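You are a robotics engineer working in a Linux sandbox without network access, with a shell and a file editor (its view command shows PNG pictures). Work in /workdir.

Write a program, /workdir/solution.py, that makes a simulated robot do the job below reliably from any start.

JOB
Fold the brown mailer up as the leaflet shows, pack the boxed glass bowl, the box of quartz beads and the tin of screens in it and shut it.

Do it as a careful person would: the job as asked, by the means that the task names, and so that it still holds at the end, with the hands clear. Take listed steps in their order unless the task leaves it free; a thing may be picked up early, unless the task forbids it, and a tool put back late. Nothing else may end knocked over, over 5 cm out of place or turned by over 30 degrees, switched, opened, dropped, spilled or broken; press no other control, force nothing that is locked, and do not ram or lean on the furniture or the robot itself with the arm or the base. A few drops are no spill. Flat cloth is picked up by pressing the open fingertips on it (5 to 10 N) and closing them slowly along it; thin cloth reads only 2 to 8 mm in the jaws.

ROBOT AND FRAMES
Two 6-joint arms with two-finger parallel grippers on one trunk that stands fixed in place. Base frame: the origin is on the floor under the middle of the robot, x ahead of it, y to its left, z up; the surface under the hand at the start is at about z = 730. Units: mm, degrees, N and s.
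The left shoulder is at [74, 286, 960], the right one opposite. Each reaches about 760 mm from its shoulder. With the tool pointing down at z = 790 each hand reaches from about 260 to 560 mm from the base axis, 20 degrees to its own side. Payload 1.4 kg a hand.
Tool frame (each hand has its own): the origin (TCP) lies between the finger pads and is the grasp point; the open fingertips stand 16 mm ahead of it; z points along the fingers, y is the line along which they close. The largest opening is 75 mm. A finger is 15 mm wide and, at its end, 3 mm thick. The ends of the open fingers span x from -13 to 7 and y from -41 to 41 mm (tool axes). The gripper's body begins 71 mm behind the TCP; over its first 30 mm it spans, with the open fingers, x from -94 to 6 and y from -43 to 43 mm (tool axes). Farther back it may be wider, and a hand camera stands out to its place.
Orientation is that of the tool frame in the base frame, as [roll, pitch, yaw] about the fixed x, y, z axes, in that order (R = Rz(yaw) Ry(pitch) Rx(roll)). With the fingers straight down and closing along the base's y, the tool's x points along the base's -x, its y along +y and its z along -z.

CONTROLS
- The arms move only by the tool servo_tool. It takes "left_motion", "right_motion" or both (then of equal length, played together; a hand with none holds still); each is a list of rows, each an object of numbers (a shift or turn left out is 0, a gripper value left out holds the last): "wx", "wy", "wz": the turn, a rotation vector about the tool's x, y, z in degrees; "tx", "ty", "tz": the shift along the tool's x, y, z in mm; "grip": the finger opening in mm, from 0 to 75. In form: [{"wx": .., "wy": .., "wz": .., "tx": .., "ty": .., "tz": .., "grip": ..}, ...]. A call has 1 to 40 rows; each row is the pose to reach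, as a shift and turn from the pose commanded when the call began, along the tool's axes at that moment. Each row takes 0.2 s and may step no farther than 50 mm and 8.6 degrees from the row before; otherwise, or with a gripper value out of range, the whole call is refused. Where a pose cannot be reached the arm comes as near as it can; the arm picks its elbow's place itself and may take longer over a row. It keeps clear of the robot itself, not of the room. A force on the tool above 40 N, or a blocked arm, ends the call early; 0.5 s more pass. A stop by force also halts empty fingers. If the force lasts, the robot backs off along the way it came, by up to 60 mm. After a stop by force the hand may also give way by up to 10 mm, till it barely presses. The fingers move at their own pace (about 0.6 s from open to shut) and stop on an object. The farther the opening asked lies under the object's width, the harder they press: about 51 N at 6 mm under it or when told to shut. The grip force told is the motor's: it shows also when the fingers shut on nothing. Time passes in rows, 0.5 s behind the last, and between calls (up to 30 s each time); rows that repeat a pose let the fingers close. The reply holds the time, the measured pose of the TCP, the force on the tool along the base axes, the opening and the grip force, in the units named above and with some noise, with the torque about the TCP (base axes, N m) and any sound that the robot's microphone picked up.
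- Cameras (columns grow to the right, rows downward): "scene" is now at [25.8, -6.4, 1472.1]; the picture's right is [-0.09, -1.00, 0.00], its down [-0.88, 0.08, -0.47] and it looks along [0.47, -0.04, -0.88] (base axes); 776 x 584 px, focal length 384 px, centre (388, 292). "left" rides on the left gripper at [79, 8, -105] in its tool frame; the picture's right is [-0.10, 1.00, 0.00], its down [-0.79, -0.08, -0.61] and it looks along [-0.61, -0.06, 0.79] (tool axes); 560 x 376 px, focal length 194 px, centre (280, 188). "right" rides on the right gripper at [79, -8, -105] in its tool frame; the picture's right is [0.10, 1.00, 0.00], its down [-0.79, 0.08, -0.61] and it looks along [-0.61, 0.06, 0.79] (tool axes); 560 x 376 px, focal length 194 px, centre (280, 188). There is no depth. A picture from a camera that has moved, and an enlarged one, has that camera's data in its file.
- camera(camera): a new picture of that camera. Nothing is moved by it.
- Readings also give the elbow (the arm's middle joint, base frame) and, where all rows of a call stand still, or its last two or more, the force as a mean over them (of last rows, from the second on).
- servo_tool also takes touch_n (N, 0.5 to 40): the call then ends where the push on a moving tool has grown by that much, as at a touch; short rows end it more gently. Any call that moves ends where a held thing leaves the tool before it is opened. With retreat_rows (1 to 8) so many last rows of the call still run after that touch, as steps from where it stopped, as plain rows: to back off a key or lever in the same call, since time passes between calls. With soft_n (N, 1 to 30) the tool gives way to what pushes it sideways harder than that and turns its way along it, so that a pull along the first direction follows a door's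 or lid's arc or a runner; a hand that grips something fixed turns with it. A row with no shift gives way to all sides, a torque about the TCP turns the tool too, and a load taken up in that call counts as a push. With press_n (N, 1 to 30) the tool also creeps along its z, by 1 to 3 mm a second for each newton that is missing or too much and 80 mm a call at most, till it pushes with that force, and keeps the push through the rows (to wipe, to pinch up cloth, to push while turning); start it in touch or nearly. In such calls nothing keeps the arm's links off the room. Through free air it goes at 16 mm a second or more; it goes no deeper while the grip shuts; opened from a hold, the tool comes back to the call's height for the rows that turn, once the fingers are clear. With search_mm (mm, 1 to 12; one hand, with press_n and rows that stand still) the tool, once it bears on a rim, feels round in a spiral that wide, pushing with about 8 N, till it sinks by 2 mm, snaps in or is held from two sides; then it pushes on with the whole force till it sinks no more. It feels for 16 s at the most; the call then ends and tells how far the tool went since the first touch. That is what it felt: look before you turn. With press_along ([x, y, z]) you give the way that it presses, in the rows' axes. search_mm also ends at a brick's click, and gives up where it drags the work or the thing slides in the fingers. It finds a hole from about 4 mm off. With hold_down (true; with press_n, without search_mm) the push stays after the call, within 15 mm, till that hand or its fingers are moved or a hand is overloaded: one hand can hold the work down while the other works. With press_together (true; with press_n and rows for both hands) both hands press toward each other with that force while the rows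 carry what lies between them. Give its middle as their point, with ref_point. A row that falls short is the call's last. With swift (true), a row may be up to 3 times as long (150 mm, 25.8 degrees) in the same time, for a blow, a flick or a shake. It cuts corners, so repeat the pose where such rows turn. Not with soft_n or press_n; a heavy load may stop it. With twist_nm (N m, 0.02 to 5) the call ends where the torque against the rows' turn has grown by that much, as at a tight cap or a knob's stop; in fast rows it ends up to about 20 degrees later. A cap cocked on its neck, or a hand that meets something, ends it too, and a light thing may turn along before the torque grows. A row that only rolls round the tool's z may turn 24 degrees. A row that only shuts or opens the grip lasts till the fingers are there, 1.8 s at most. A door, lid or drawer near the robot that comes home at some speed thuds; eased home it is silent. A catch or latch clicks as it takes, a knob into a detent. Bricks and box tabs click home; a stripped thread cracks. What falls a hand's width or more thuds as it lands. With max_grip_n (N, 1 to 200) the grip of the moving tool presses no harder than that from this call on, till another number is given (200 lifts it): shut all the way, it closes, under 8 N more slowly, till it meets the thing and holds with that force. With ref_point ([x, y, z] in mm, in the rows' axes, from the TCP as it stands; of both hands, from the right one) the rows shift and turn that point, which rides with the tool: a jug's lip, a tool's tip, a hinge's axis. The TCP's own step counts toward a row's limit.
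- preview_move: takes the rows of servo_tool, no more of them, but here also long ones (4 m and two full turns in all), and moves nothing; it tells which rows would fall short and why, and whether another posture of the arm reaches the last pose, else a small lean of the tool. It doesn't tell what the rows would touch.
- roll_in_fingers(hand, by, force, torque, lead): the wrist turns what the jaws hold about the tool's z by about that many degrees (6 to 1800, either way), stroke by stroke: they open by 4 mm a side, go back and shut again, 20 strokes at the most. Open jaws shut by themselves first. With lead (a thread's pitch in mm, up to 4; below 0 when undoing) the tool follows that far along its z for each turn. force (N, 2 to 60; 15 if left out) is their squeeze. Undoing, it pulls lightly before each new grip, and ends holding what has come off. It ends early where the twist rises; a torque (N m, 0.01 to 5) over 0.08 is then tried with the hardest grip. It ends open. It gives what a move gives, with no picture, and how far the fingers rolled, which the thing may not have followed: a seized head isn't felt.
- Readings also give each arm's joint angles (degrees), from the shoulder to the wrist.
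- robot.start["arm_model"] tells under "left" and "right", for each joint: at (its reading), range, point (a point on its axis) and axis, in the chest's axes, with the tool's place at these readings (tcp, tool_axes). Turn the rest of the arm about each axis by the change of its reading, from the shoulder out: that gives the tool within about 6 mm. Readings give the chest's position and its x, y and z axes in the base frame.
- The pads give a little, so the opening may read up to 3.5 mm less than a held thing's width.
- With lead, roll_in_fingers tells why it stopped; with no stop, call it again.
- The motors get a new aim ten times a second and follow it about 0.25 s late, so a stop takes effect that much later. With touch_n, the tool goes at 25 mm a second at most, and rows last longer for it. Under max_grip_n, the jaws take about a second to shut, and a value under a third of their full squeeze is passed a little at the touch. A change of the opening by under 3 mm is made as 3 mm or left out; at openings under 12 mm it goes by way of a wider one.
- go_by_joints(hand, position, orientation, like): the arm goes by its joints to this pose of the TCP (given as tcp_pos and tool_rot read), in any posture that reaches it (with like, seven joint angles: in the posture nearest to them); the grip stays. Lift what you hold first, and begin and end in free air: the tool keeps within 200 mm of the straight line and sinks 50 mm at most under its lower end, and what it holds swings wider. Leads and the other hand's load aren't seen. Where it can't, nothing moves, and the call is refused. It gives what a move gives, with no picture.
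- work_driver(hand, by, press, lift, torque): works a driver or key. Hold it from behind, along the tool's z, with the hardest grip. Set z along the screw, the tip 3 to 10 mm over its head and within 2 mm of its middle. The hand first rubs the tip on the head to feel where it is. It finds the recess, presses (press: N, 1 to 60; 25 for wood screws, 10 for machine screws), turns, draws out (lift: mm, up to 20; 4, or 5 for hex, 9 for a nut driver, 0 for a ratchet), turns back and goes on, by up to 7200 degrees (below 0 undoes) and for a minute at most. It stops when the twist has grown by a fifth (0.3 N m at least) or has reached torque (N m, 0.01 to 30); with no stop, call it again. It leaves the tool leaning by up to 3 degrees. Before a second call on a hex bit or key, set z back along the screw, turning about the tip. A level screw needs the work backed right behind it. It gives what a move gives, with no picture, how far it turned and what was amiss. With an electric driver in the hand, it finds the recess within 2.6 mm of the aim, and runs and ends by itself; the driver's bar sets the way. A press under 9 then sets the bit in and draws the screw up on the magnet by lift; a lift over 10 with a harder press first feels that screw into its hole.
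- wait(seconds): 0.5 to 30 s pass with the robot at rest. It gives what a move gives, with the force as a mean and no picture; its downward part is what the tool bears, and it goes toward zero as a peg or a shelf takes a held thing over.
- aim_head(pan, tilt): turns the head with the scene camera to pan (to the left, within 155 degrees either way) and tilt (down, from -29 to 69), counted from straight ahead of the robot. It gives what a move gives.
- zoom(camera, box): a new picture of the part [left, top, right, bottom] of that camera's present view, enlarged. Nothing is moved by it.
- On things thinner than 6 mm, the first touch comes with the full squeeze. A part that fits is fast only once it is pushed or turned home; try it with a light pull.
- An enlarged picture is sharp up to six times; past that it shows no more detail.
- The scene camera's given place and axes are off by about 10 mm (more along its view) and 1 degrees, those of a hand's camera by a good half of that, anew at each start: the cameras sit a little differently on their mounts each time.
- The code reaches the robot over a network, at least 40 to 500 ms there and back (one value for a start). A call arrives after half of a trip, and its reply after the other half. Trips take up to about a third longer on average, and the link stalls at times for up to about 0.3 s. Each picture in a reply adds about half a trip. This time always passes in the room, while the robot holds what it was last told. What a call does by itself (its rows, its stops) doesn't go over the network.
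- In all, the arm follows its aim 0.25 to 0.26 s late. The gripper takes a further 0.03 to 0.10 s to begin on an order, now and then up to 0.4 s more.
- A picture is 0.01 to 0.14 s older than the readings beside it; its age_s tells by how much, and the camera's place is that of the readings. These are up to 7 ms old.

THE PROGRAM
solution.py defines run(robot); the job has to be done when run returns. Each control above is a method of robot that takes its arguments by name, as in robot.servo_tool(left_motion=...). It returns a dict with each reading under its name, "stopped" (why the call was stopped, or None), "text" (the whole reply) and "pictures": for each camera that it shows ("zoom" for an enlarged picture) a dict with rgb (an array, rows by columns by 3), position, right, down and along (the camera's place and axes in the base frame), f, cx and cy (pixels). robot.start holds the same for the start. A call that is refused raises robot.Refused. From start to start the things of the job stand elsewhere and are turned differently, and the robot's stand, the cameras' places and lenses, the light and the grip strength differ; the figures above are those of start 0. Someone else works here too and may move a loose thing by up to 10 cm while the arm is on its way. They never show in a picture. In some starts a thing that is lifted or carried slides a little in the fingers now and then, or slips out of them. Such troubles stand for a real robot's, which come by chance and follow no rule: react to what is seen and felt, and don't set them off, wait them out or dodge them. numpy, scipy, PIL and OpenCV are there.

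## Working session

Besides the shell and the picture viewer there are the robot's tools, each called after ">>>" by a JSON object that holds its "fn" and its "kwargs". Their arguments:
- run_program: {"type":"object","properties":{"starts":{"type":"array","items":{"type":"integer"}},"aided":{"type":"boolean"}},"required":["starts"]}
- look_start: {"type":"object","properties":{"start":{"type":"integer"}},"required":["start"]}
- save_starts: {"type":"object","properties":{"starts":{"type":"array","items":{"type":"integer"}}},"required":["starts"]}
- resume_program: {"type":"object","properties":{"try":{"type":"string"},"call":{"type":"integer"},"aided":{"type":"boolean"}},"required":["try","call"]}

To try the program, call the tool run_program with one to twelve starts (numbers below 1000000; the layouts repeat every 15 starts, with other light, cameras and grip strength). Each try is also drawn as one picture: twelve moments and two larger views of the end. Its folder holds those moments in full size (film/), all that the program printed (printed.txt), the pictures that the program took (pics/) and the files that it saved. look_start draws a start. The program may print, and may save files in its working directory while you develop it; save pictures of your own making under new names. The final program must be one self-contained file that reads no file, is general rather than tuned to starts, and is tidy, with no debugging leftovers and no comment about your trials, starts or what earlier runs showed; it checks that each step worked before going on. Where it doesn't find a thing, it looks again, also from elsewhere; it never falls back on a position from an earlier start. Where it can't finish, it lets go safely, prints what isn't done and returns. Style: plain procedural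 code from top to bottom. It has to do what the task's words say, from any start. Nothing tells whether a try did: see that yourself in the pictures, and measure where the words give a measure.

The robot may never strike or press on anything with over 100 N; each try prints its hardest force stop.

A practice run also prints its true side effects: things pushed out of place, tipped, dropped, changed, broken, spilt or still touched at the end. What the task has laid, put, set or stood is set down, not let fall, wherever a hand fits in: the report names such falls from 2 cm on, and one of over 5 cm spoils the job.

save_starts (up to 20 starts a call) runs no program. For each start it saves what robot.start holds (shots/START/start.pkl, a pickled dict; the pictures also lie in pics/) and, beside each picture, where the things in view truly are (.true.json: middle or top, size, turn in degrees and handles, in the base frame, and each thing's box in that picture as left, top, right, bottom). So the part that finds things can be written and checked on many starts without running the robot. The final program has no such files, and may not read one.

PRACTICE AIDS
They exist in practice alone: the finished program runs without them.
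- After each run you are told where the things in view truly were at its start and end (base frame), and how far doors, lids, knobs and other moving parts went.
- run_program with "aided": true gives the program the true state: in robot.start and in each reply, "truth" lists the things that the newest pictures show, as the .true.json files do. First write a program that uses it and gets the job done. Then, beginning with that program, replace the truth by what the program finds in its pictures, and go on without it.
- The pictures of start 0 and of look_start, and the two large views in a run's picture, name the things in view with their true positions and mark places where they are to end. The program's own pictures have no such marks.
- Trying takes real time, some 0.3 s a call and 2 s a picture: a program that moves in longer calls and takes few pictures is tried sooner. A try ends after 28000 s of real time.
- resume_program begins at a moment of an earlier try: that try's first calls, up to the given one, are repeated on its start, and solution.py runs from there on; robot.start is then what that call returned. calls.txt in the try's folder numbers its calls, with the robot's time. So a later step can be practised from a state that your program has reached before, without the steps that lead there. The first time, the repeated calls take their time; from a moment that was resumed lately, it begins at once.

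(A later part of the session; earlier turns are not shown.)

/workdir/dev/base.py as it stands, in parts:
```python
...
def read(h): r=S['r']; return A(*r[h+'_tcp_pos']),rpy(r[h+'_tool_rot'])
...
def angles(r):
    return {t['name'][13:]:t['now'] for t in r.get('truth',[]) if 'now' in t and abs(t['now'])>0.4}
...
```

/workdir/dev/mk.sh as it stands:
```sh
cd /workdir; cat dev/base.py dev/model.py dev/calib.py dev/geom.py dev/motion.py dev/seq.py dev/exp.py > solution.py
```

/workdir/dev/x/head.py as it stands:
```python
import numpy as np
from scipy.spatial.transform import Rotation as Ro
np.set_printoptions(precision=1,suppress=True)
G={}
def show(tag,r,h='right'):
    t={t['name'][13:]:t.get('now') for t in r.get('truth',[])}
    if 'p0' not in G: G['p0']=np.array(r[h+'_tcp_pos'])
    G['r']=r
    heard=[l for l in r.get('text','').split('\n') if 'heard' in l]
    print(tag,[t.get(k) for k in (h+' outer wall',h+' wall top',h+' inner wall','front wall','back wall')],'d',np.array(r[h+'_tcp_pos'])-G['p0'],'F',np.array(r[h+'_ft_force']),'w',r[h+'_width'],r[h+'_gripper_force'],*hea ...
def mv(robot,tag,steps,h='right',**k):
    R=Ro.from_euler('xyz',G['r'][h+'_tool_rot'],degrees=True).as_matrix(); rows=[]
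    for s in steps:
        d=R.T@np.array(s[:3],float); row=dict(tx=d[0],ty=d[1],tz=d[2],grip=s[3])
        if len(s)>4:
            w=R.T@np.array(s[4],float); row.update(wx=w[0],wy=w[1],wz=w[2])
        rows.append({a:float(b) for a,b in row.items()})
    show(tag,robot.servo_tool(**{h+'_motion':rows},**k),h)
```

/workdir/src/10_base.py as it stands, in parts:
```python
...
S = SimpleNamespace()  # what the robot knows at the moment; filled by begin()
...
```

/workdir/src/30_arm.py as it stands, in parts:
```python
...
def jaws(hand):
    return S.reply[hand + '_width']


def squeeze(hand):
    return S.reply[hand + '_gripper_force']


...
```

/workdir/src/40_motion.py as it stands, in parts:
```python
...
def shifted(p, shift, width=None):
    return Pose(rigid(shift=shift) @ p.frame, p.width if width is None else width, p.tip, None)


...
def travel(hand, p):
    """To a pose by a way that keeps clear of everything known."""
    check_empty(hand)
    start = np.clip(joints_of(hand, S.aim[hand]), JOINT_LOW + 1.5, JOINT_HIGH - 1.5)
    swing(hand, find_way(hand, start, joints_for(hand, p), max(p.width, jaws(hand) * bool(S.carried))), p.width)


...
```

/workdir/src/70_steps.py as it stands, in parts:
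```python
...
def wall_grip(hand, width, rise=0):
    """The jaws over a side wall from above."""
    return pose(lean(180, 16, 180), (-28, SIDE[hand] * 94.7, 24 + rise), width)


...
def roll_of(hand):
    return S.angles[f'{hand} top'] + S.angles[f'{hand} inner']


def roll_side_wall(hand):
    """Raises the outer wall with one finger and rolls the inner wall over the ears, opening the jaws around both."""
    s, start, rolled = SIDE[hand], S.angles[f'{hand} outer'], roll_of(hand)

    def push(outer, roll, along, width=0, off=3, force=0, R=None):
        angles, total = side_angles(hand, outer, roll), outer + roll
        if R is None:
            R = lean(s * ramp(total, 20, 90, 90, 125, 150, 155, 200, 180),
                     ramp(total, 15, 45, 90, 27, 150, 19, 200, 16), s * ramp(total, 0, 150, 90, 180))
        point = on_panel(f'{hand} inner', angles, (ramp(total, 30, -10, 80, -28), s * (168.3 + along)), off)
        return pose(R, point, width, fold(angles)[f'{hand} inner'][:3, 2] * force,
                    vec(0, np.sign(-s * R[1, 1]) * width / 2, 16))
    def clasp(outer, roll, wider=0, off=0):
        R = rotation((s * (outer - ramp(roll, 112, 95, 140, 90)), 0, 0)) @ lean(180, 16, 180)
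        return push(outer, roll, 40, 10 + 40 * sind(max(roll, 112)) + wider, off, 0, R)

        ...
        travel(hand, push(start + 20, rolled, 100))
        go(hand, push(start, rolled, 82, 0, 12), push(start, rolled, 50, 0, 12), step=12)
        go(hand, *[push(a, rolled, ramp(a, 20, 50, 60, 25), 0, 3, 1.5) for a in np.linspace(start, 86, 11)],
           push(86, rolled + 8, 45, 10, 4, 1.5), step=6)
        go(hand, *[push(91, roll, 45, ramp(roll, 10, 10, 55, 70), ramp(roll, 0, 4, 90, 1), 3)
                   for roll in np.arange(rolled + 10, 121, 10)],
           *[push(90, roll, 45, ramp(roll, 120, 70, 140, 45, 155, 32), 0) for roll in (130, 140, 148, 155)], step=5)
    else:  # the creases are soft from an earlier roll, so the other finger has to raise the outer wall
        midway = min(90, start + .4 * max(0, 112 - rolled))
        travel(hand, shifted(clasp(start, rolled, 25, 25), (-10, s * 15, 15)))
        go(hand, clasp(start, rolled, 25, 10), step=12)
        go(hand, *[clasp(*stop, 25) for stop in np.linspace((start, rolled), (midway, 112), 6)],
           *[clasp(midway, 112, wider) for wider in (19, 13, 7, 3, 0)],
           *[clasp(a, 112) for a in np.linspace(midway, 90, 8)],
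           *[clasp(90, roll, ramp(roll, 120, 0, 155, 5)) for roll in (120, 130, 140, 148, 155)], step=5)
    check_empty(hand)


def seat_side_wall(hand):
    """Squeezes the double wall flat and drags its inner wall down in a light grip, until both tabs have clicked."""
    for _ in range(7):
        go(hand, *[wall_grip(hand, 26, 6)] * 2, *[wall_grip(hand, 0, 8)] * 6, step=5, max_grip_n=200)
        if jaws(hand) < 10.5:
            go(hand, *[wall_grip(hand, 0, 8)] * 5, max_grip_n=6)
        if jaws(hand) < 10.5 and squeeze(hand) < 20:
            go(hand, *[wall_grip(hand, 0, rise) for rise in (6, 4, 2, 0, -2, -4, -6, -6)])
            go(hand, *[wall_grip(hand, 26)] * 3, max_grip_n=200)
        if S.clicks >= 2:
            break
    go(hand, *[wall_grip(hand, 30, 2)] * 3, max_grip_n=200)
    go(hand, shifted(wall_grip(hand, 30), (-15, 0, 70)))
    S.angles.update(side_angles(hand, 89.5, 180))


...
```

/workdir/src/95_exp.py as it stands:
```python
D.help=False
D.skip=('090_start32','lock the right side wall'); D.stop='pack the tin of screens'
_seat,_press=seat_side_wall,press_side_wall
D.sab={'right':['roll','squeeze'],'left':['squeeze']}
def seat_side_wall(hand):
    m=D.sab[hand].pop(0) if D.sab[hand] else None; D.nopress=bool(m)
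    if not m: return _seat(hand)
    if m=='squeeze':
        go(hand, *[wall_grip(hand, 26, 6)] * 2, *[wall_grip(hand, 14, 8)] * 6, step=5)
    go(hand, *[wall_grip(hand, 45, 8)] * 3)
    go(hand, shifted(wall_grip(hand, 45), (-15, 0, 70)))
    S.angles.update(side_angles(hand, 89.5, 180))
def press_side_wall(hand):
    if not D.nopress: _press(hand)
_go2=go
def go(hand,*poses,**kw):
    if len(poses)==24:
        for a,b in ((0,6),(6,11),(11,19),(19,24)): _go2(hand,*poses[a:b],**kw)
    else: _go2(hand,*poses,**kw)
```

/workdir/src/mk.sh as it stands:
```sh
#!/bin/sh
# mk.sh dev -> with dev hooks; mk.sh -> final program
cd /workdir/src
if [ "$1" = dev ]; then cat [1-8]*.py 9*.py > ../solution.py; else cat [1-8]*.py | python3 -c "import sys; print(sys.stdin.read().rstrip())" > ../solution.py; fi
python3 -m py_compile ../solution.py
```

```bash
cd /workdir && d=$(ls -d runs/*_start32 | tail -1); grep -v -E "hold_down|lift_off|take_lid|leave_lid|close_right_side:[0-9]* [lr] \[ *(54|-35)" $d/log.txt | sed 's/  */ /g' | cut -c1-150
```

```text
STEP 292 lock the right side wall clock 707 real 0 cpu 1 [409.5 118.5 4.9]
TRY 1 lock the right side wall
304 roll_side_wall:1546 r [ -10 -218 18] e [ 2 -1 0] F [ 0 -3 2] w0.0/46 
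305 roll_side_wall:1547 r [ -28 -105 117] e [-1 2 -1] F [-4 -2 -2] w9.9/0 lid=4 Ro=84 Rfe=89 Rbe=89 Rt=5 Ri=4 box[408 122 4] 
306 roll_side_wall:1549 r [-28 -71 26] e [3 4 3] F [-1 0 5] w32.1/1 Ro=90 tuck=-2 Rt=99 Ri=48 box[409 121 6] 
307 close_right_side:1597 r [-28 -95 32] e [ 3 9 -2] F [ 2 2 -2] w45.4/1 Ri=44 
308 close_right_side:1597 r [-43 -95 94] e [ 1 1 -4] F [ 1 -1 -3] w45.1/0 Ro=66 Rfe=87 Rt=65 Ri=25 
311 travel stand_by:595<fold_side_walls:1946 l back=74 0s
312 travel stand_by:595<fold_side_walls:1946 r Ro=50 Rt=54 Ri=22 0s
LOOK 1 313 WRONG e [-0.8 0.2 0.4] front=88+0 back=74+1 Lfe=86-1 Lbe=81-1 Lo=15+0 Rfe=86+1 Rbe=82+1 Ro=50+2 Rt=54-16 Ri=22+16 3s 
TRY 2 lock the right side wall
325 roll_side_wall:1555 r [ -28 -123 97] e [-2 -1 1] F [-3 -1 1] w72.5/0 
326 roll_side_wall:1556 r [-28 -80 68] e [1 2 2] F [-4 -2 2] w72.5/0 Ro=65 Rt=79 Ri=29 
327 roll_side_wall:1556 r [-28 -80 68] e [1 1 0] F [-3 -2 0] w47.7/0 Ro=63 Ri=31 
328 roll_side_wall:1556 r [-28 -55 55] e [1 0 1] F [3 3 0] w47.7/0 Ro=86 Rfe=89 Rbe=89 
329 roll_side_wall:1556 r [-28 -73 31] e [3 4 3] F [-1 1 4] w32.3/1 Ro=89 Rt=98 Ri=46 
330 close_right_side:1597 r [-28 -95 32] e [ 2 5 -1] F [-1 -3 -2] w18.5/32 Rt=86 Ri=78 
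331 close_right_side:1597 r [-28 -95 32] e [3 5 0] F [-3 -2 0] w45.6/0 Rt=85 Ri=61 
332 close_right_side:1597 r [-43 -95 94] e [0 1 0] F [ 1 0 -2] w45.4/0 Ro=51 Rfe=86 Rbe=87 Rt=56 Ri=39 
335 travel stand_by:595<fold_side_walls:1946 l back=74 0s
LOOK 2 337 WRONG e [ 0.7 0.4 -0.3] front=88-1 back=74+2 Lfe=86-0 Lbe=81-1 Lo=15-0 Rfe=86+1 Rbe=82+1 Ro=50+1 Rt=55-9 Ri=39+12 2s 
TRY 3 lock the right side wall
349 roll_side_wall:1555 r [ -28 -108 88] e [0 0 1] F [-4 -1 2] w72.0/0 
350 roll_side_wall:1556 r [-28 -91 70] e [1 0 2] F [0 0 0] w72.0/0 Ro=54 Rt=66 Ri=44 
351 roll_side_wall:1556 r [-28 -91 70] e [ 1 -1 -1] F [ 0 -1 -2] w47.5/0 Ro=52 Rt=68 Ri=47 
352 roll_side_wall:1556 r [-28 -55 55] e [ 2 -1 2] F [4 0 2] w47.7/0 Ro=85 Rfe=89 Rbe=89 
 ! 353 the right forearm leant on something, up to 6 N
353 roll_side_wall:1556 r [-28 -73 31] e [3 2 0] F [ 6 3 -1] w30.2/0 Ro=89 Rt=90 Ri=62 box[408 127 12] 
354 seat_side_wall:1566 r [-28 -95 32] e [ 0 0 -1] F [2 2 0] w8.4/59 front=86 lid=6 Ro=90 Rt=70 Ri=110 box[405 127 12] 
355 seat_side_wall:1568 r [-28 -95 32] e [-1 1 -1] F [6 3 0] w9.0/10 
 ! 356 heard: click, click
356 seat_side_wall:1570 r [-28 -95 18] e [0 0 7] F [ 0 0 10] w9.4/7 front=88 lid=4 Rt=81 Ri=100 
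357 seat_side_wall:1571 r [-28 -95 24] e [-1 1 -2] F [-2 -1 -1] w26.5/0 
358 seat_side_wall:1574 r [-28 -95 26] e [ 0 1 -1] F [-2 -1 0] w30.4/0 
359 seat_side_wall:1575 r [-43 -95 94] e [ 2 1 -1] F [ 0 0 -2] w30.4/0 
361 press_side_wall:1582 r [-15 -93 72] e [-1 1 0] F [-7 -6 0] w0.0/40 
362 press_side_wall:1583 r [-15 -93 66] e [-6 -1 -6] F [-1 2 26] w0.0/40 Rt=89 Ri=92 
363 press_side_wall:1584 r [-35 -93 100] e [ 1 1 -1] F [ 4 4 -2] w0.0/41 
LOOK 3 368 ok e [ 0.7 0.9 -0.2] front=88-1 back=89+1 Lfe=86+0 Lbe=81+1 Lo=15-1 Rfe=90-2 Rbe=90+6 Ro=90+0 Rt=89+1 Ri=90-3 2s 
LOOK 4 369 ok e [-1.8 0.4 -0.6] Lfe=86-0 Lbe=81+1 Lo=15+1 1s 
STEP 369 move the mailer clock 898 real 517 cpu 12 [404.5 128. 11.7]
TRY 1 move the mailer
LOOK 5 378 ok e [-1. 1.1 -0.3] Lfe=86+0 Lbe=81+1 Lo=15+1 1s 
STEP 378 lock the left side wall clock 924 real 560 cpu 14 [409. 117. 1.]
TRY 1 lock the left side wall
380 close_left_side:1606 r [-28 -95 28] e [ 0 -1 1] F [-5 -4 2] w30.0/0 
381 close_left_side:1607 r [-28 -95 28] e [ 0 -1 0] F [1 0 2] w8.6/59 
382 close_left_side:1608 r [-28 -95 28] e [-1 -2 -1] F [-6 -3 12] w8.6/59 
384 roll_side_wall:1546 l [-10 217 21] e [-1 4 -3] F [ 3 6 -1] w0.0/45 
385 roll_side_wall:1547 l [-28 105 117] e [-1 -3 -1] F [ 0 1 -3] w9.9/0 Li=4 Lfe=89 Lt=4 Lo=86 
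386 roll_side_wall:1549 l [-28 71 26] e [ 1 -2 1] F [ 0 -1 4] w31.9/1 Li=50 Lt=99 Lo=90 Lbe=90 
387 close_left_side:1610 l [-28 95 32] e [ 1 -4 -1] F [3 0 0] w17.2/27 Li=83 Lt=84 
388 close_left_side:1610 l [-28 95 32] e [ 1 -4 -1] F [-3 0 2] w45.4/0 Li=67 Lt=81 Lo=88 
389 close_left_side:1610 l [-43 95 94] e [ 0 0 -2] F [ 4 -1 -2] w45.1/0 Li=42 Lfe=87 Lt=54 Lo=50 Lbe=86 
390 close_left_side:1611 r [-43 -95 94] e [1 0 0] F [ 0 0 -3] w29.6/0 
391 travel stand_by:595<close_left_side:1612 r back=88 0s
392 travel stand_by:595<fold_side_walls:1946 l Lo=43 0s
LOOK 6 394 WRONG e [ 0.1 0.6 -0.6] Lfe=87-0 Lbe=85-1 Lo=43-1 Lt=54+17 Li=42+27 2s 
TRY 2 lock the left side wall
396 close_left_side:1606 r [-28 -95 28] e [-1 -1 3] F [-1 -1 2] w30.0/0 
397 close_left_side:1607 r [-28 -95 28] e [-1 -1 3] F [0 1 2] w8.6/59 
398 close_left_side:1608 r [-28 -95 28] e [-1 -2 1] F [-5 -2 16] w8.6/59 
399 travel roll_side_wall:1554<close_left_side:1609 l box[411 116 1] 0s
400 roll_side_wall:1555 l [-28 102 61] e [-2 -3 4] F [-3 3 8] w61.3/0 Li=51 Lfe=99 Lt=69 Lo=46 Lbe=99 
401 roll_side_wall:1556 l [-28 108 70] e [ 1 -1 0] F [ 0 -2 2] w71.6/0 Li=50 Lfe=87 Lt=64 Lo=43 Lbe=85 
402 roll_side_wall:1556 l [-28 108 70] e [-1 -1 -1] F [ 2 1 -2] w46.6/0 Lo=45 
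403 roll_side_wall:1556 l [-28 55 55] e [0 3 3] F [-5 6 11] w46.8/2 Li=63 Lfe=127 Lt=50 Lo=84 front=91 Lbe=89 
 ! 404 stopped in row 6 (left hand): the force on the tool passed its limit at 42 N (the readings are from after the 
STOP 404 roll_side_wall:1556<close_left_side:1609<fold_side_walls:1946 stopped in row 6 (left hand): the force on the tool passed its limit a
404 roll_side_wall:1556 l [-28 73 31] e [ 0 -9 22] F [0 0 3] w50.0/1 Li=89 Lfe=109 Lt=30 
PRINT 404 While trying to lock the left side wall: the arm was stopped: stopped in row 6 (left hand): the force on the tool passed its limit at 42 N (
405 let_go:1864 l [-39 81 105] e [-1 2 -4] F [ 1 -1 -2] w74.5/0 Li=56 Lfe=88 Lt=32 Lo=50 
406 let_go:1864 r [-40 -95 84] e [-2 -1 -4] F [ 1 0 -3] w32.5/0 
LOOK 7 411 WRONG e [0.8 0.5 0.2] Lfe=88-0 Lbe=89-4 Lo=50-0 Lt=32+8 Li=56-6 2s 
TRY 3 lock the left side wall
413 close_left_side:1606 r [-28 -95 28] e [-2 0 0] F [-4 -4 2] w30.0/0 
414 close_left_side:1607 r [-28 -95 28] e [-1 -1 0] F [-1 -2 1] w8.6/59 
415 close_left_side:1608 r [-28 -95 28] e [-3 -1 -1] F [-5 -4 13] w8.6/59 
417 roll_side_wall:1555 l [-28 115 92] e [0 0 0] F [0 1 3] w72.0/0 Lbe=86 
418 roll_side_wall:1556 l [-28 89 70] e [-1 0 1] F [ 4 2 -3] w72.0/0 Li=69 Lt=44 Lo=59 
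419 roll_side_wall:1556 l [-28 89 70] e [0 0 0] F [ 4 1 -2] w47.0/1 Li=72 Lo=56 
420 roll_side_wall:1556 l [-28 55 55] e [1 2 0] F [-4 1 0] w47.2/1 Lo=85 Lbe=89 
421 roll_side_wall:1556 l [-28 73 31] e [ 1 -1 2] F [ 0 -1 4] w30.4/0 Li=89 Lfe=90 Lt=62 Lo=88 
422 seat_side_wall:1566 l [-28 95 32] e [0 1 0] F [3 0 0] w8.4/60 Li=112 Lt=68 Lo=90 
423 seat_side_wall:1568 l [-28 95 32] e [0 1 0] F [1 0 0] w9.0/10 
424 seat_side_wall:1570 l [-28 95 18] e [1 1 3] F [-2 0 9] w9.2/6 Li=108 Lt=72 
425 seat_side_wall:1571 l [-28 95 24] e [ 1 -2 0] F [ 0 -1 -2] w26.2/0 Li=101 Lt=64 
426 seat_side_wall:1566 l [-28 95 32] e [ 1 0 -1] F [ 2 -1 0] w8.4/59 Li=112 Lt=68 
427 seat_side_wall:1568 l [-28 95 32] e [1 1 0] F [ 0 -1 0] w9.0/10 
428 seat_side_wall:1570 l [-28 95 18] e [1 2 4] F [-2 0 9] w9.2/6 Li=110 Lt=70 
429 seat_side_wall:1571 l [-28 95 24] e [ 0 -1 0] F [ 0 -1 -3] w26.2/1 Li=102 Lt=63 
430 seat_side_wall:1566 l [-28 95 32] e [ 1 1 -2] F [ 1 -1 0] w8.4/59 Li=113 Lt=67 
431 seat_side_wall:1568 l [-28 95 32] e [ 0 1 -1] F [1 0 0] w9.0/10 
432 seat_side_wall:1570 l [-28 95 18] e [1 1 3] F [0 0 9] w9.2/5 Li=110 Lt=70 
433 seat_side_wall:1571 l [-28 95 24] e [ 1 -2 -1] F [ 3 -1 -1] w26.2/0 Li=102 Lt=63 
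434 seat_side_wall:1566 l [-28 95 32] e [ 1 2 -1] F [-4 0 -4] w8.4/59 Li=114 Lt=66 
435 seat_side_wall:1568 l [-28 95 32] e [1 2 0] F [-1 1 -3] w9.0/10 
436 seat_side_wall:1570 l [-28 95 18] e [2 2 2] F [-3 2 9] w9.2/5 Li=111 Lt=69 
437 seat_side_wall:1571 l [-28 95 24] e [ 2 -1 -1] F [ 2 -1 -2] w26.2/0 Li=102 Lt=62 
438 seat_side_wall:1566 l [-28 95 32] e [ 1 1 -2] F [0 0 1] w8.4/59 Li=112 Lt=68 
439 seat_side_wall:1568 l [-28 95 32] e [ 2 2 -2] F [ 3 -2 0] w9.0/10 
440 seat_side_wall:1570 l [-28 95 18] e [1 1 3] F [-2 2 9] w9.2/6 Li=110 Lt=70 box[412 117 1] 
441 seat_side_wall:1571 l [-28 95 24] e [ 2 -1 0] F [ 1 -1 -2] w26.2/0 Li=102 Lt=64 
442 seat_side_wall:1566 l [-28 95 32] e [ 1 2 -2] F [ 0 -1 0] w8.4/59 Li=114 Lt=66 
443 seat_side_wall:1568 l [-28 95 32] e [ 2 2 -1] F [-2 0 -2] w9.0/10 
444 seat_side_wall:1570 l [-28 95 18] e [1 2 3] F [-1 1 8] w9.2/7 Li=110 Lt=70 
445 seat_side_wall:1571 l [-28 95 24] e [ 1 -1 -1] F [ 0 0 -2] w26.2/1 Li=102 Lt=63 
446 seat_side_wall:1566 l [-28 95 32] e [ 0 2 -2] F [ 4 -1 0] w8.4/59 Li=112 Lt=68 
447 seat_side_wall:1568 l [-28 95 32] e [ 0 2 -1] F [ 2 -1 0] w9.0/10 
448 seat_side_wall:1570 l [-28 95 18] e [1 2 4] F [0 2 9] w9.2/6 Li=110 Lt=70 Ri=93 
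449 seat_side_wall:1571 l [-28 95 24] e [ 2 -2 -1] F [-1 0 -2] w26.2/1 Li=101 Lt=62 
450 seat_side_wall:1574 l [-28 95 26] e [ 2 -3 -1] F [ 2 -2 -2] w30.4/1 Li=99 Lt=59 Lo=88 
451 seat_side_wall:1575 l [-43 95 94] e [ 0 -1 0] F [ 1 0 -2] w30.2/0 Li=68 Lfe=88 Lt=32 Lo=52 Lbe=84 
452 close_left_side:1611 r [-43 -95 94] e [ 0 0 -2] F [ 0 1 -3] w29.6/0 Rt=87 
453 travel stand_by:595<close_left_side:1612 r back=87 0s
455 press_side_wall:1582 l [-15 93 72] e [-1 1 1] F [-5 2 2] w0.0/42 Li=78 Lt=39 Lo=48 
456 press_side_wall:1583 l [-15 93 66] e [-7 -1 -4] F [-2 0 26] w0.0/42 Li=88 Lt=33 Lbe=91 
457 press_side_wall:1584 l [-35 93 100] e [ 2 -3 0] F [ 4 -2 -1] w0.0/42 Li=68 Lo=49 Lbe=85 
LOOK 8 460 WRONG e [ 1.6 1. -0.6] Lfe=88+1 Lbe=85+2 Lo=49-4 Lt=32+34 Li=68+1 2s 
PRINT 460 Not done: could not lock the left side wall, nor do what follows it.
END 460 clock 1115 real 1050 cpu 21 {'Li': 68, 'Lfe': 88, 'Lt': 32, 'Lo': 49, 'front': 91, 'Lbe': 85, 'back': 88, 'Lw': 0, 'lid': 1, 'Ro': 90, 'Rfe': 
```

```bash
cd /workdir && cat dev/x/head.py > solution.py; cat >> solution.py <<'E'
def run(robot):
    h='left'; show('start',robot.start,h)
    for n in (10,14,18):
        mv(robot,f'ease {n}',[(0,0,0,0)]*5,h,max_grip_n=n)
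        mv(robot,'push',[(0,0,-z,0) for z in (2,4,6,8,10,12,14,14)],h)
        c='click' in G['r']['text']
        mv(robot,'more',[(0,0,-z,0) for z in (2,4,4)],h)
        c|='click' in G['r']['text']
        mv(robot,'open',[(0,0,10,26)]*3,h,max_grip_n=200)
        if c: break
        mv(robot,'  re-squeeze',[(0,0,6,26)]*2+[(0,0,8,0)]*6,h,max_grip_n=200)
E
```

```text
(no output)
```

>>> {"fn": "resume_program", "kwargs": {"try": "097_start32", "call": 426, "aided": true}}

```text
start 32: the program ran to its end; ended at 1072 s after 14 calls; force stops 1, the hardest at 42 N; side effects: spares mailer right side is still touched; spares mailer right inner is still touched; picture: runs/098_start32/film.png
truly, at the start (base frame, mm): brown mailer middle [489.0, 275.0, 731.0], turned -74.0 degrees; boxed glass bowl middle [507.0, -167.0, 742.0], turned 54.0 degrees; brown mailer inside top [493.0, 276.0, 733.0], turned -74.0 degrees; box of quartz beads middle [413.0, -118.0, 739.0], turned -29.0 degrees; tin of screens middle [433.0, 16.0, 739.0], turned 64.0 degrees; brown mailer front wall middle [400.0, 250.0, 731.0], turned to 0.0 degrees (shut 90.0, open 0.0); brown mailer right front ear middle [435.0, 132.0, 731.0], turned to -0.0 degrees (shut 90.0, open 0.0); brown mailer left front ear middle [367.0, 367.0, 731.0], turned to -0.0 degrees (shut 90.0, open 0.0); brown mailer right outer wall middle [525.0, 150.0, 731.0], turned to 0.0 degrees (shut 90.0, open 0.0); brown mailer right wall top middle [535.0, 117.0, 731.0], turned to 0.0 degrees (shut 90.0, open 0.0); brown mailer right inner wall middle [545.0, 84.0, 731.0], turned to 0.0 degrees (shut 90.0, open 0.0); brown mailer left outer wall middle [453.0, 400.0, 731.0], turned to 0.0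 degrees (shut 90.0, open 0.0); brown mailer back wall middle [579.0, 301.0, 731.0], turned to -0.0 degrees (shut 90.0, open 0.0); brown mailer left wall top middle [444.0, 434.0, 731.0], turned to 0.0 degrees (shut 90.0, open 0.0); brown mailer right back ear middle [611.0, 183.0, 731.0], turned to 0.0 degrees (shut 90.0, open 0.0); brown mailer left inner wall middle [434.0, 467.0, 731.0], turned to 0.0 degrees (shut 90.0, open 0.0)
truly, at the end (base frame, mm): brown mailer middle [411.0, 117.0, 732.0], turned -90.0 degrees; boxed glass bowl middle [331.0, -351.0, 742.0], turned 0.0 degrees; brown mailer inside top [415.0, 117.0, 733.0], turned -90.0 degrees; box of quartz beads middle [499.0, -293.0, 739.0], turned 0.0 degrees; tin of screens middle [393.0, -262.0, 739.0], turned 102.0 degrees; brown mailer left front ear middle [377.0, 212.0, 762.0], turned to 89.6 degrees (shut 90.0, open 0.0); brown mailer right front ear middle [378.0, 21.0, 761.0], turned to 89.6 degrees (shut 90.0, open 0.0); brown mailer left inner wall middle [410.0, 208.0, 765.0], turned to 100.6 degrees (shut 90.0, open 0.0); brown mailer left outer wall middle [410.0, 215.0, 763.0], turned to 89.7 degrees (shut 90.0, open 0.0); brown mailer right inner wall middle [411.0, 25.0, 764.0], turned to 92.5 degrees (shut 90.0, open 0.0); brown mailer right outer wall middle [411.0, 18.0, 763.0], turned to 89.8 degrees (shut 90.0, open 0.0); brown mailer right wall top middle [411.0, 22.0, 795.0], turned to 88.0 degrees (shut 90.0, open 0.0); brown mailer left wall top middle [410.0, 212.0, 795.0], turned to 78.7 degrees (shut 90.0, open 0.0); brown mailer left back ear middle [445.0, 212.0, 763.0], turned to 89.6 degrees (shut 90.0, open 0.0); brown mailer front wall middle [350.0, 116.0, 763.0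], turned to 90.9 degrees (shut 90.0, open 0.0); brown mailer right lid wing middle [475.0, 7.0, 855.0], turned to 0.2 degrees (shut 90.0, open 0.0)
truly, parts that move: brown mailer front wall turns from 90 (shut) to 0 (open) degrees: 0 at the start, 0 to 91.3 on the way, 90.9 at the end; brown mailer right front ear turns from 90 (shut) to 0 (open) degrees: -0 at the start, -0 to 89.9 on the way, 89.6 at the end; brown mailer left front ear turns from 90 (shut) to 0 (open) degrees: -0 at the start, -0 to 126.7 on the way, 89.6 at the end; brown mailer right outer wall turns from 90 (shut) to 0 (open) degrees: 0 at the start, 0 to 90.4 on the way, 89.8 at the end; brown mailer right wall top turns from 90 (shut) to 0 (open) degrees: 0 at the start, 0 to 99.4 on the way, 88 at the end; brown mailer right inner wall turns from 90 (shut) to 0 (open) degrees: 0 at the start, 0 to 110.2 on the way, 92.5 at the end; brown mailer left outer wall turns from 90 (shut) to 0 (open) degrees: 0 at the start, 0 to 90.3 on the way, 89.7 at the end; brown mailer back wall turns from 90 (shut) to 0 (open) degrees: -0 at the start, -0 to 90.4 on the way, 88.5 at the end
start [90.1, 67.8, 112.2, 91.0, None] d [0. 0. 0.] F [ 1.2 -1.   0.5] w 8.4 59.0 
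ease 10 [90.1, 67.6, 112.3, 91.0, None] d [0.1 0.9 0.1] F [ 4.2 -1.3 -0.1] w 9.0 12.6 
push [90.3, 69.0, 111.0, 91.0, None] d [-0.1  1.7 -7.4] F [-2.8  0.7 17. ] w 9.0 12.5 
more [90.2, 70.4, 109.7, 91.0, None] d [  0.    1.6 -11.4] F [-2.1  0.7 15.9] w 9.0 12.8 
open [88.9, 62.8, 101.1, 90.9, None] d [ 0.  -2.1 -7.7] F [ 2.8 -1.6 -2.9] w 26.0 0.1 
  re-squeeze [90.1, 67.5, 112.5, 90.9, None] d [ 0.2  1.  -1.2] F [ 3.6 -2.3  0.3] w 8.4 59.1 
ease 14 [90.1, 67.3, 112.6, 90.9, None] d [ 0.2  0.7 -0.9] F [ 3.1 -0.1 -0.3] w 8.8 15.6 
push [90.3, 69.3, 110.8, 90.9, None] d [-0.4  1.4 -8. ] F [-3.   0.9 18.5] w 9.0 16.0 
more [90.3, 73.2, 107.0, 90.9, None] d [  0.4   1.3 -12.1] F [-4.4  0.9 18.8] w 9.0 16.0 
open [89.8, 72.7, 106.4, 90.9, None] d [-1.   1.5 -7.6] F [-0.2 -0.4 -2.1] w 26.0 0.0 
  re-squeeze [89.9, 72.7, 107.5, 90.9, None] d [-0.5  0.4 -0.8] F [1.9 0.  0.1] w 8.4 58.9 
ease 18 [89.9, 72.7, 107.5, 90.9, None] d [-0.5  0.9 -0.8] F [ 3.6 -2.3  0.3] w 8.8 20.2 
push [90.0, 79.0, 101.3, 90.9, None] d [-0.6  1.7 -8.1] F [-2.8  1.  20.2] w 9.0 16.1 
more [90.1, 79.7, 100.6, 90.9, None] d [ -0.1   1.2 -11.3] F [-4.2  1.9 18.3] w 9.2 16.4 heard: click, click 
open [89.7, 78.7, 100.6, 90.9, None] d [-0.7  1.6 -7.5] F [ 1.  -0.1 -3. ] w 26.0 0.1
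```

```bash
cd /workdir && python3 - <<'E'
p='/workdir/src/70_steps.py'; s=open(p).read()
a=s.index("    for _ in range(7):\n        go(hand, *[wall_grip(hand, 26, 6)]"); b=s.index("        if S.clicks >= 2:")
s=s[:a]+'''    for grip in (6, 6, 8, 12, 16, 18, 18, 18):
        go(hand, *[wall_grip(hand, 26, 6)] * 2, *[wall_grip(hand, 0, 8)] * 6, step=5, max_grip_n=200)
        if jaws(hand) < 10.5:
            go(hand, *[wall_grip(hand, 0, 8)] * 5, max_grip_n=grip)
        if jaws(hand) < 10.5 and squeeze(hand) < grip + 10:
            go(hand, *[wall_grip(hand, 0, rise) for rise in (*range(6, -11, -2), -10)])
            go(hand, *[wall_grip(hand, 26, -2)] * 3, max_grip_n=200)
'''+s[b:]
s=s.replace("S.angles[f'{hand} outer'], roll_of(hand)\n","S.angles[f'{hand} outer'], min(112, roll_of(hand))\n")
s=s.replace("midway = min(90, start + .4 * max(0, 112 - rolled))","midway = min(90, start + .4 * (112 - rolled))")
s=s.replace('''        travel(hand, shifted(clasp(start, rolled, 25, 25), (-10, s * 15, 15)))
        go(hand, clasp(start, rolled, 25, 10), step=12)
''','''        travel(hand, shifted(clasp(start, rolled, 25, 35), (-10, s * 15, 15)))
        go(hand, clasp(start, rolled, 25, 20), step=12)
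''')
open(p,'w').write(s)
E
echo "D.help=False" > src/95_exp.py; sh src/mk.sh; python3 src/dry.py 1 4 2>&1 | cut -c1-300; sh src/mk.sh dev
```

```text
== layout 1
  move the mailer: 23s cpu 1 [400. 115.  -4.]
  move the mailer: 25s cpu 1 [405.  10.  -4.]
The mailer is folded, packed and shut.
 1286s 439 calls cpu 39 raise_back_wall/hold_down r:body=16; fold_ears gap=1; fold_ears r:leaf=15; fold_tuck r:body=6
== layout 4
  move the mailer: 26s cpu 1 [415.  10.   0.]
The mailer is folded, packed and shut.
 1345s 454 calls cpu 51 pick_up box:leaf=7; set_aside/put_down box:leaf=7; slide_blank box:leaf=7; fold_ears gap=2
```

>>> {"fn": "run_program", "kwargs": {"starts": [48,60,61,62,63,64,66,70,71,72,73,74], "aided": true}}

```text
start 48: the program ran to its end; ended at 1225 s after 503 calls; force stops 1, the hardest at 40 N; side effects: none; picture: runs/099_start48/film.png
truly, at the start (base frame, mm): brown mailer middle [480.0, 261.0, 731.0], turned -92.0 degrees; boxed glass bowl middle [568.0, -59.0, 742.0], turned 50.0 degrees; brown mailer inside top [484.0, 261.0, 733.0], turned -92.0 degrees; box of quartz beads middle [457.0, -166.0, 739.0], turned 57.0 degrees; tin of screens middle [415.0, -41.0, 739.0], turned 77.0 degrees; brown mailer front wall middle [388.0, 264.0, 731.0], turned to 0.0 degrees (shut 90.0, open 0.0); brown mailer right front ear middle [385.0, 142.0, 731.0], turned to -0.0 degrees (shut 90.0, open 0.0); brown mailer left front ear middle [393.0, 386.0, 731.0], turned to -0.0 degrees (shut 90.0, open 0.0); brown mailer right outer wall middle [476.0, 131.0, 731.0], turned to 0.0 degrees (shut 90.0, open 0.0); brown mailer right wall top middle [475.0, 96.0, 731.0], turned to 0.0 degrees (shut 90.0, open 0.0); brown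 mailer left outer wall middle [485.0, 391.0, 731.0], turned to 0.0 degrees (shut 90.0, open 0.0); brown mailer right inner wall middle [474.0, 62.0, 731.0], turned to 0.0 degrees (shut 90.0, open 0.0); brown mailer left wall top middle [486.0, 426.0, 731.0], turned to 0.0 degrees (shut 90.0, open 0.0); brown mailer back wall middle [573.0, 258.0, 731.0], turned to -0.0 degrees (shut 90.0, open 0.0); brown mailer right back ear middle [568.0, 136.0, 731.0], turned to 0.0 degrees (shut 90.0, open 0.0); brown mailer left inner wall middle [487.0, 460.0, 731.0], turned to 0.0 degrees (shut 90.0, open 0.0)
truly, at the end (base frame, mm): brown mailer middle [426.0, 15.0, 731.0], turned -88.0 degrees; brown mailer left wall top middle [423.0, 110.0, 795.0], turned to 90.3 degrees (shut 90.0, open 0.0); brown mailer right wall top middle [430.0, -80.0, 795.0], turned to 87.4 degrees (shut 90.0, open 0.0); brown mailer left outer wall middle [423.0, 113.0, 763.0], turned to 89.6 degrees (shut 90.0, open 0.0); brown mailer right outer wall middle [430.0, -84.0, 763.0], turned to 89.6 degrees (shut 90.0, open 0.0); brown mailer left front ear middle [388.0, 109.0, 762.0], turned to 89.5 degrees (shut 90.0, open 0.0); brown mailer left lid wing middle [423.0, 101.0, 769.0], turned to 90.9 degrees (shut 90.0, open 0.0); brown mailer left inner wall middle [423.0, 106.0, 763.0], turned to 89.0 degrees (shut 90.0, open 0.0); brown mailer right front ear middle [395.0, -82.0, 762.0], turned to 89.5 degrees (shut 90.0, open 0.0); brown mailer right inner wall middle [430.0, -77.0, 764.0], turned to 92.0 degrees (shut 90.0, open 0.0); brown mailer right lid wing middle [430.0, -71.0, 769.0], turned to 91.8 degrees (shut 90.0, open 0.0); brown mailer lid middle [427.0, 15.0, 792.0],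 turned to 91.0 degrees (shut 90.0, open 0.0); brown mailer front wall middle [364.0, 12.0, 763.0], turned to 89.2 degrees (shut 90.0, open 0.0); brown mailer tuck flap middle [367.0, 13.0, 762.0], turned to 88.6 degrees (shut 90.0, open 0.0); brown mailer back wall middle [487.0, 17.0, 763.0], turned to 91.2 degrees (shut 90.0, open 0.0); mailer leaflet middle [767.0, -126.0, 863.0], turned -88.0 degrees
truly, parts that move: brown mailer front wall turns from 90 (shut) to 0 (open) degrees: 0 at the start, 0 to 147.3 on the way, 89.2 at the end; brown mailer right front ear turns from 90 (shut) to 0 (open) degrees: -0 at the start, -29.3 to 151.6 on the way, 89.5 at the end; brown mailer left front ear turns from 90 (shut) to 0 (open) degrees: -0 at the start, -29.3 to 147.7 on the way, 89.5 at the end; brown mailer right outer wall turns from 90 (shut) to 0 (open) degrees: 0 at the start, 0 to 90.3 on the way, 89.6 at the end; brown mailer right wall top turns from 90 (shut) to 0 (open) degrees: 0 at the start, -0.2 to 99.2 on the way, 87.4 at the end; brown mailer left outer wall turns from 90 (shut) to 0 (open) degrees: 0 at the start, 0 to 90.1 on the way, 89.6 at the end; brown mailer right inner wall turns from 90 (shut) to 0 (open) degrees: 0 at the start, 0 to 103.2 on the way, 92 at the end; brown mailer left wall top turns from 90 (shut) to 0 (open) degrees: 0 at the start, -0.1 to 99.2 on the way, 90.3 at the end
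pack the tin of screens x2 | The mailer is folded, packed and shut.

start 60: the program ran to its end; ended at 1095 s after 451 calls; force stops 1, the hardest at 40 N; side effects: none; picture: runs/099_start60/film.png
truly, at the start (base frame, mm): brown mailer middle [441.0, 68.0, 731.0], turned -83.0 degrees; boxed glass bowl middle [322.0, -175.0, 742.0], turned 13.0 degrees; brown mailer inside top [445.0, 68.0, 733.0], turned -83.0 degrees; box of quartz beads middle [299.0, -296.0, 739.0], turned -43.0 degrees; tin of screens middle [421.0, -313.0, 739.0], turned -63.0 degrees; brown mailer front wall middle [349.0, 57.0, 731.0], turned to 0.0 degrees (shut 90.0, open 0.0); brown mailer left front ear middle [336.0, 178.0, 731.0], turned to -0.0 degrees (shut 90.0, open 0.0); brown mailer right front ear middle [364.0, -65.0, 731.0], turned to -0.0 degrees (shut 90.0, open 0.0); brown mailer left outer wall middle [426.0, 197.0, 731.0], turned to 0.0 degrees (shut 90.0, open 0.0); brown mailer right outer wall middle [456.0, -62.0, 731.0], turned to 0.0 degrees (shut 90.0, open 0.0); brown mailer left wall top middle [422.0, 231.0, 731.0], turned to 0.0 degrees (shut 90.0, open 0.0); brown mailer right wall top middle [460.0, -96.0, 731.0], turned to 0.0 degrees (shut 90.0, open 0.0); mailer leaflet middle [649.0, -285.0, 863.0], turned -90.0 degrees; brown mailer back wall middle [534.0, 78.0, 731.0], turned to -0.0 degrees (shut 90.0, open 0.0); brown mailer right inner wall middle [464.0, -130.0, 731.0], turned to 0.0 degrees (shut 90.0, open 0.0); brown mailer left inner wall middle [418.0, 265.0, 731.0], turned to 0.0 degrees (shut 90.0, open 0.0)
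truly, at the end (base frame, mm): brown mailer middle [399.0, 15.0, 731.0], turned -88.0 degrees; brown mailer right wall top middle [401.0, -80.0, 795.0], turned to 86.7 degrees (shut 90.0, open 0.0); brown mailer left wall top middle [396.0, 110.0, 795.0], turned to 90.4 degrees (shut 90.0, open 0.0); brown mailer left outer wall middle [396.0, 113.0, 763.0], turned to 89.6 degrees (shut 90.0, open 0.0); brown mailer right outer wall middle [401.0, -84.0, 763.0], turned to 89.6 degrees (shut 90.0, open 0.0); brown mailer right front ear middle [367.0, -81.0, 762.0], turned to 89.5 degrees (shut 90.0, open 0.0); brown mailer left lid wing middle [396.0, 101.0, 769.0], turned to 90.7 degrees (shut 90.0, open 0.0); brown mailer left inner wall middle [396.0, 106.0, 763.0], turned to 89.0 degrees (shut 90.0, open 0.0); brown mailer right inner wall middle [401.0, -77.0, 764.0], turned to 92.6 degrees (shut 90.0, open 0.0); brown mailer right lid wing middle [401.0, -72.0, 769.0], turned to 91.1 degrees (shut 90.0, open 0.0); brown mailer lid middle [399.0, 15.0, 792.0], turned to 91.0 degrees (shut 90.0, open 0.0); brown mailer front wall middle [337.0, 13.0, 763.0], turned to 89.2 degrees (shut 90.0, open 0.0); brown mailer tuck flap middle [340.0, 13.0, 762.0], turned to 88.6 degrees (shut 90.0, open 0.0); mailer leaflet middle [649.0, -285.0, 863.0], turned -90.0 degrees; brown mailer back wall middle [459.0, 16.0, 763.0], turned to 91.2 degrees (shut 90.0, open 0.0)
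truly, parts that move: brown mailer front wall turns from 90 (shut) to 0 (open) degrees: 0 at the start, 0 to 147.3 on the way, 89.2 at the end; brown mailer left front ear turns from 90 (shut) to 0 (open) degrees: -0 at the start, -29.4 to 148.7 on the way, 89.5 at the end; brown mailer right front ear turns from 90 (shut) to 0 (open) degrees: -0 at the start, -29.4 to 150.2 on the way, 89.5 at the end; brown mailer left outer wall turns from 90 (shut) to 0 (open) degrees: 0 at the start, 0 to 90.4 on the way, 89.6 at the end; brown mailer right outer wall turns from 90 (shut) to 0 (open) degrees: 0 at the start, 0 to 90.3 on the way, 89.6 at the end; brown mailer left wall top turns from 90 (shut) to 0 (open) degrees: 0 at the start, -0.1 to 99.5 on the way, 90.4 at the end; brown mailer right wall top turns from 90 (shut) to 0 (open) degrees: 0 at the start, 0 to 98.5 on the way, 86.7 at the end; brown mailer back wall turns from 90 (shut) to 0 (open) degrees: -0 at the start, -0 to 133.2 on the way, 91.2 at the end
slide the blank within reach x2 | The mailer is folded, packed and shut.

start 61: the program ran to its end; ended at 1235 s after 478 calls; force stops 0; side effects: none; picture: runs/099_start61/film.png
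truly, at the start (base frame, mm): brown mailer middle [407.0, 173.0, 731.0], turned -86.0 degrees; boxed glass bowl middle [403.0, -142.0, 742.0], turned -22.0 degrees; brown mailer inside top [411.0, 173.0, 733.0], turned -86.0 degrees; box of quartz beads middle [305.0, -279.0, 739.0], turned -134.0 degrees; tin of screens middle [254.0, -45.0, 739.0], turned -123.0 degrees; brown mailer front wall middle [314.0, 166.0, 731.0], turned to 0.0 degrees (shut 90.0, open 0.0); brown mailer left front ear middle [307.0, 288.0, 731.0], turned to -0.0 degrees (shut 90.0, open 0.0); brown mailer left outer wall middle [397.0, 302.0, 731.0], turned to 0.0 degrees (shut 90.0, open 0.0); brown mailer right front ear middle [324.0, 44.0, 731.0], turned to -0.0 degrees (shut 90.0, open 0.0); brown mailer back wall middle [500.0, 179.0, 731.0], turned to -0.0 degrees (shut 90.0, open 0.0); brown mailer left wall top middle [395.0, 337.0, 731.0], turned to 0.0 degrees (shut 90.0, open 0.0); brown mailer right outer wall middle [417.0, 43.0, 731.0], turned to 0.0 degrees (shut 90.0, open 0.0); brown mailer left back ear middle [489.0, 301.0, 731.0], turned to 0.0 degrees (shut 90.0, open 0.0); brown mailer left inner wall middle [392.0, 371.0, 731.0], turned to 0.0 degrees (shut 90.0, open 0.0); brown mailer right wall top middle [419.0, 8.0, 731.0], turned to 0.0 degrees (shut 90.0, open 0.0); brown mailer right back ear middle [507.0, 57.0, 731.0], turned to 0.0 degrees (shut 90.0, open 0.0)
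truly, at the end (base frame, mm): brown mailer middle [410.0, 17.0, 731.0], turned -91.0 degrees; brown mailer left wall top middle [412.0, 112.0, 795.0], turned to 89.5 degrees (shut 90.0, open 0.0); brown mailer right wall top middle [408.0, -78.0, 795.0], turned to 87.2 degrees (shut 90.0, open 0.0); brown mailer left outer wall middle [412.0, 115.0, 763.0], turned to 89.6 degrees (shut 90.0, open 0.0); brown mailer right outer wall middle [408.0, -82.0, 763.0], turned to 89.6 degrees (shut 90.0, open 0.0); brown mailer right front ear middle [374.0, -77.0, 762.0], turned to 89.5 degrees (shut 90.0, open 0.0); brown mailer left front ear middle [377.0, 113.0, 762.0], turned to 89.5 degrees (shut 90.0, open 0.0); brown mailer left inner wall middle [412.0, 108.0, 764.0], turned to 89.9 degrees (shut 90.0, open 0.0); brown mailer left lid wing middle [412.0, 103.0, 769.0], turned to 91.3 degrees (shut 90.0, open 0.0); brown mailer right inner wall middle [408.0, -74.0, 764.0], turned to 92.1 degrees (shut 90.0, open 0.0); brown mailer right lid wing middle [408.0, -70.0, 769.0], turned to 91.1 degrees (shut 90.0, open 0.0); mailer leaflet middle [580.0, -273.0, 863.0], turned -88.0 degrees; brown mailer lid middle [410.0, 17.0, 792.0], turned to 91.0 degrees (shut 90.0, open 0.0); brown mailer front wall middle [348.0, 18.0, 763.0], turned to 89.2 degrees (shut 90.0, open 0.0); brown mailer tuck flap middle [351.0, 18.0, 762.0], turned to 88.6 degrees (shut 90.0, open 0.0); brown mailer back wall middle [471.0, 16.0, 763.0], turned to 91.2 degrees (shut 90.0, open 0.0)
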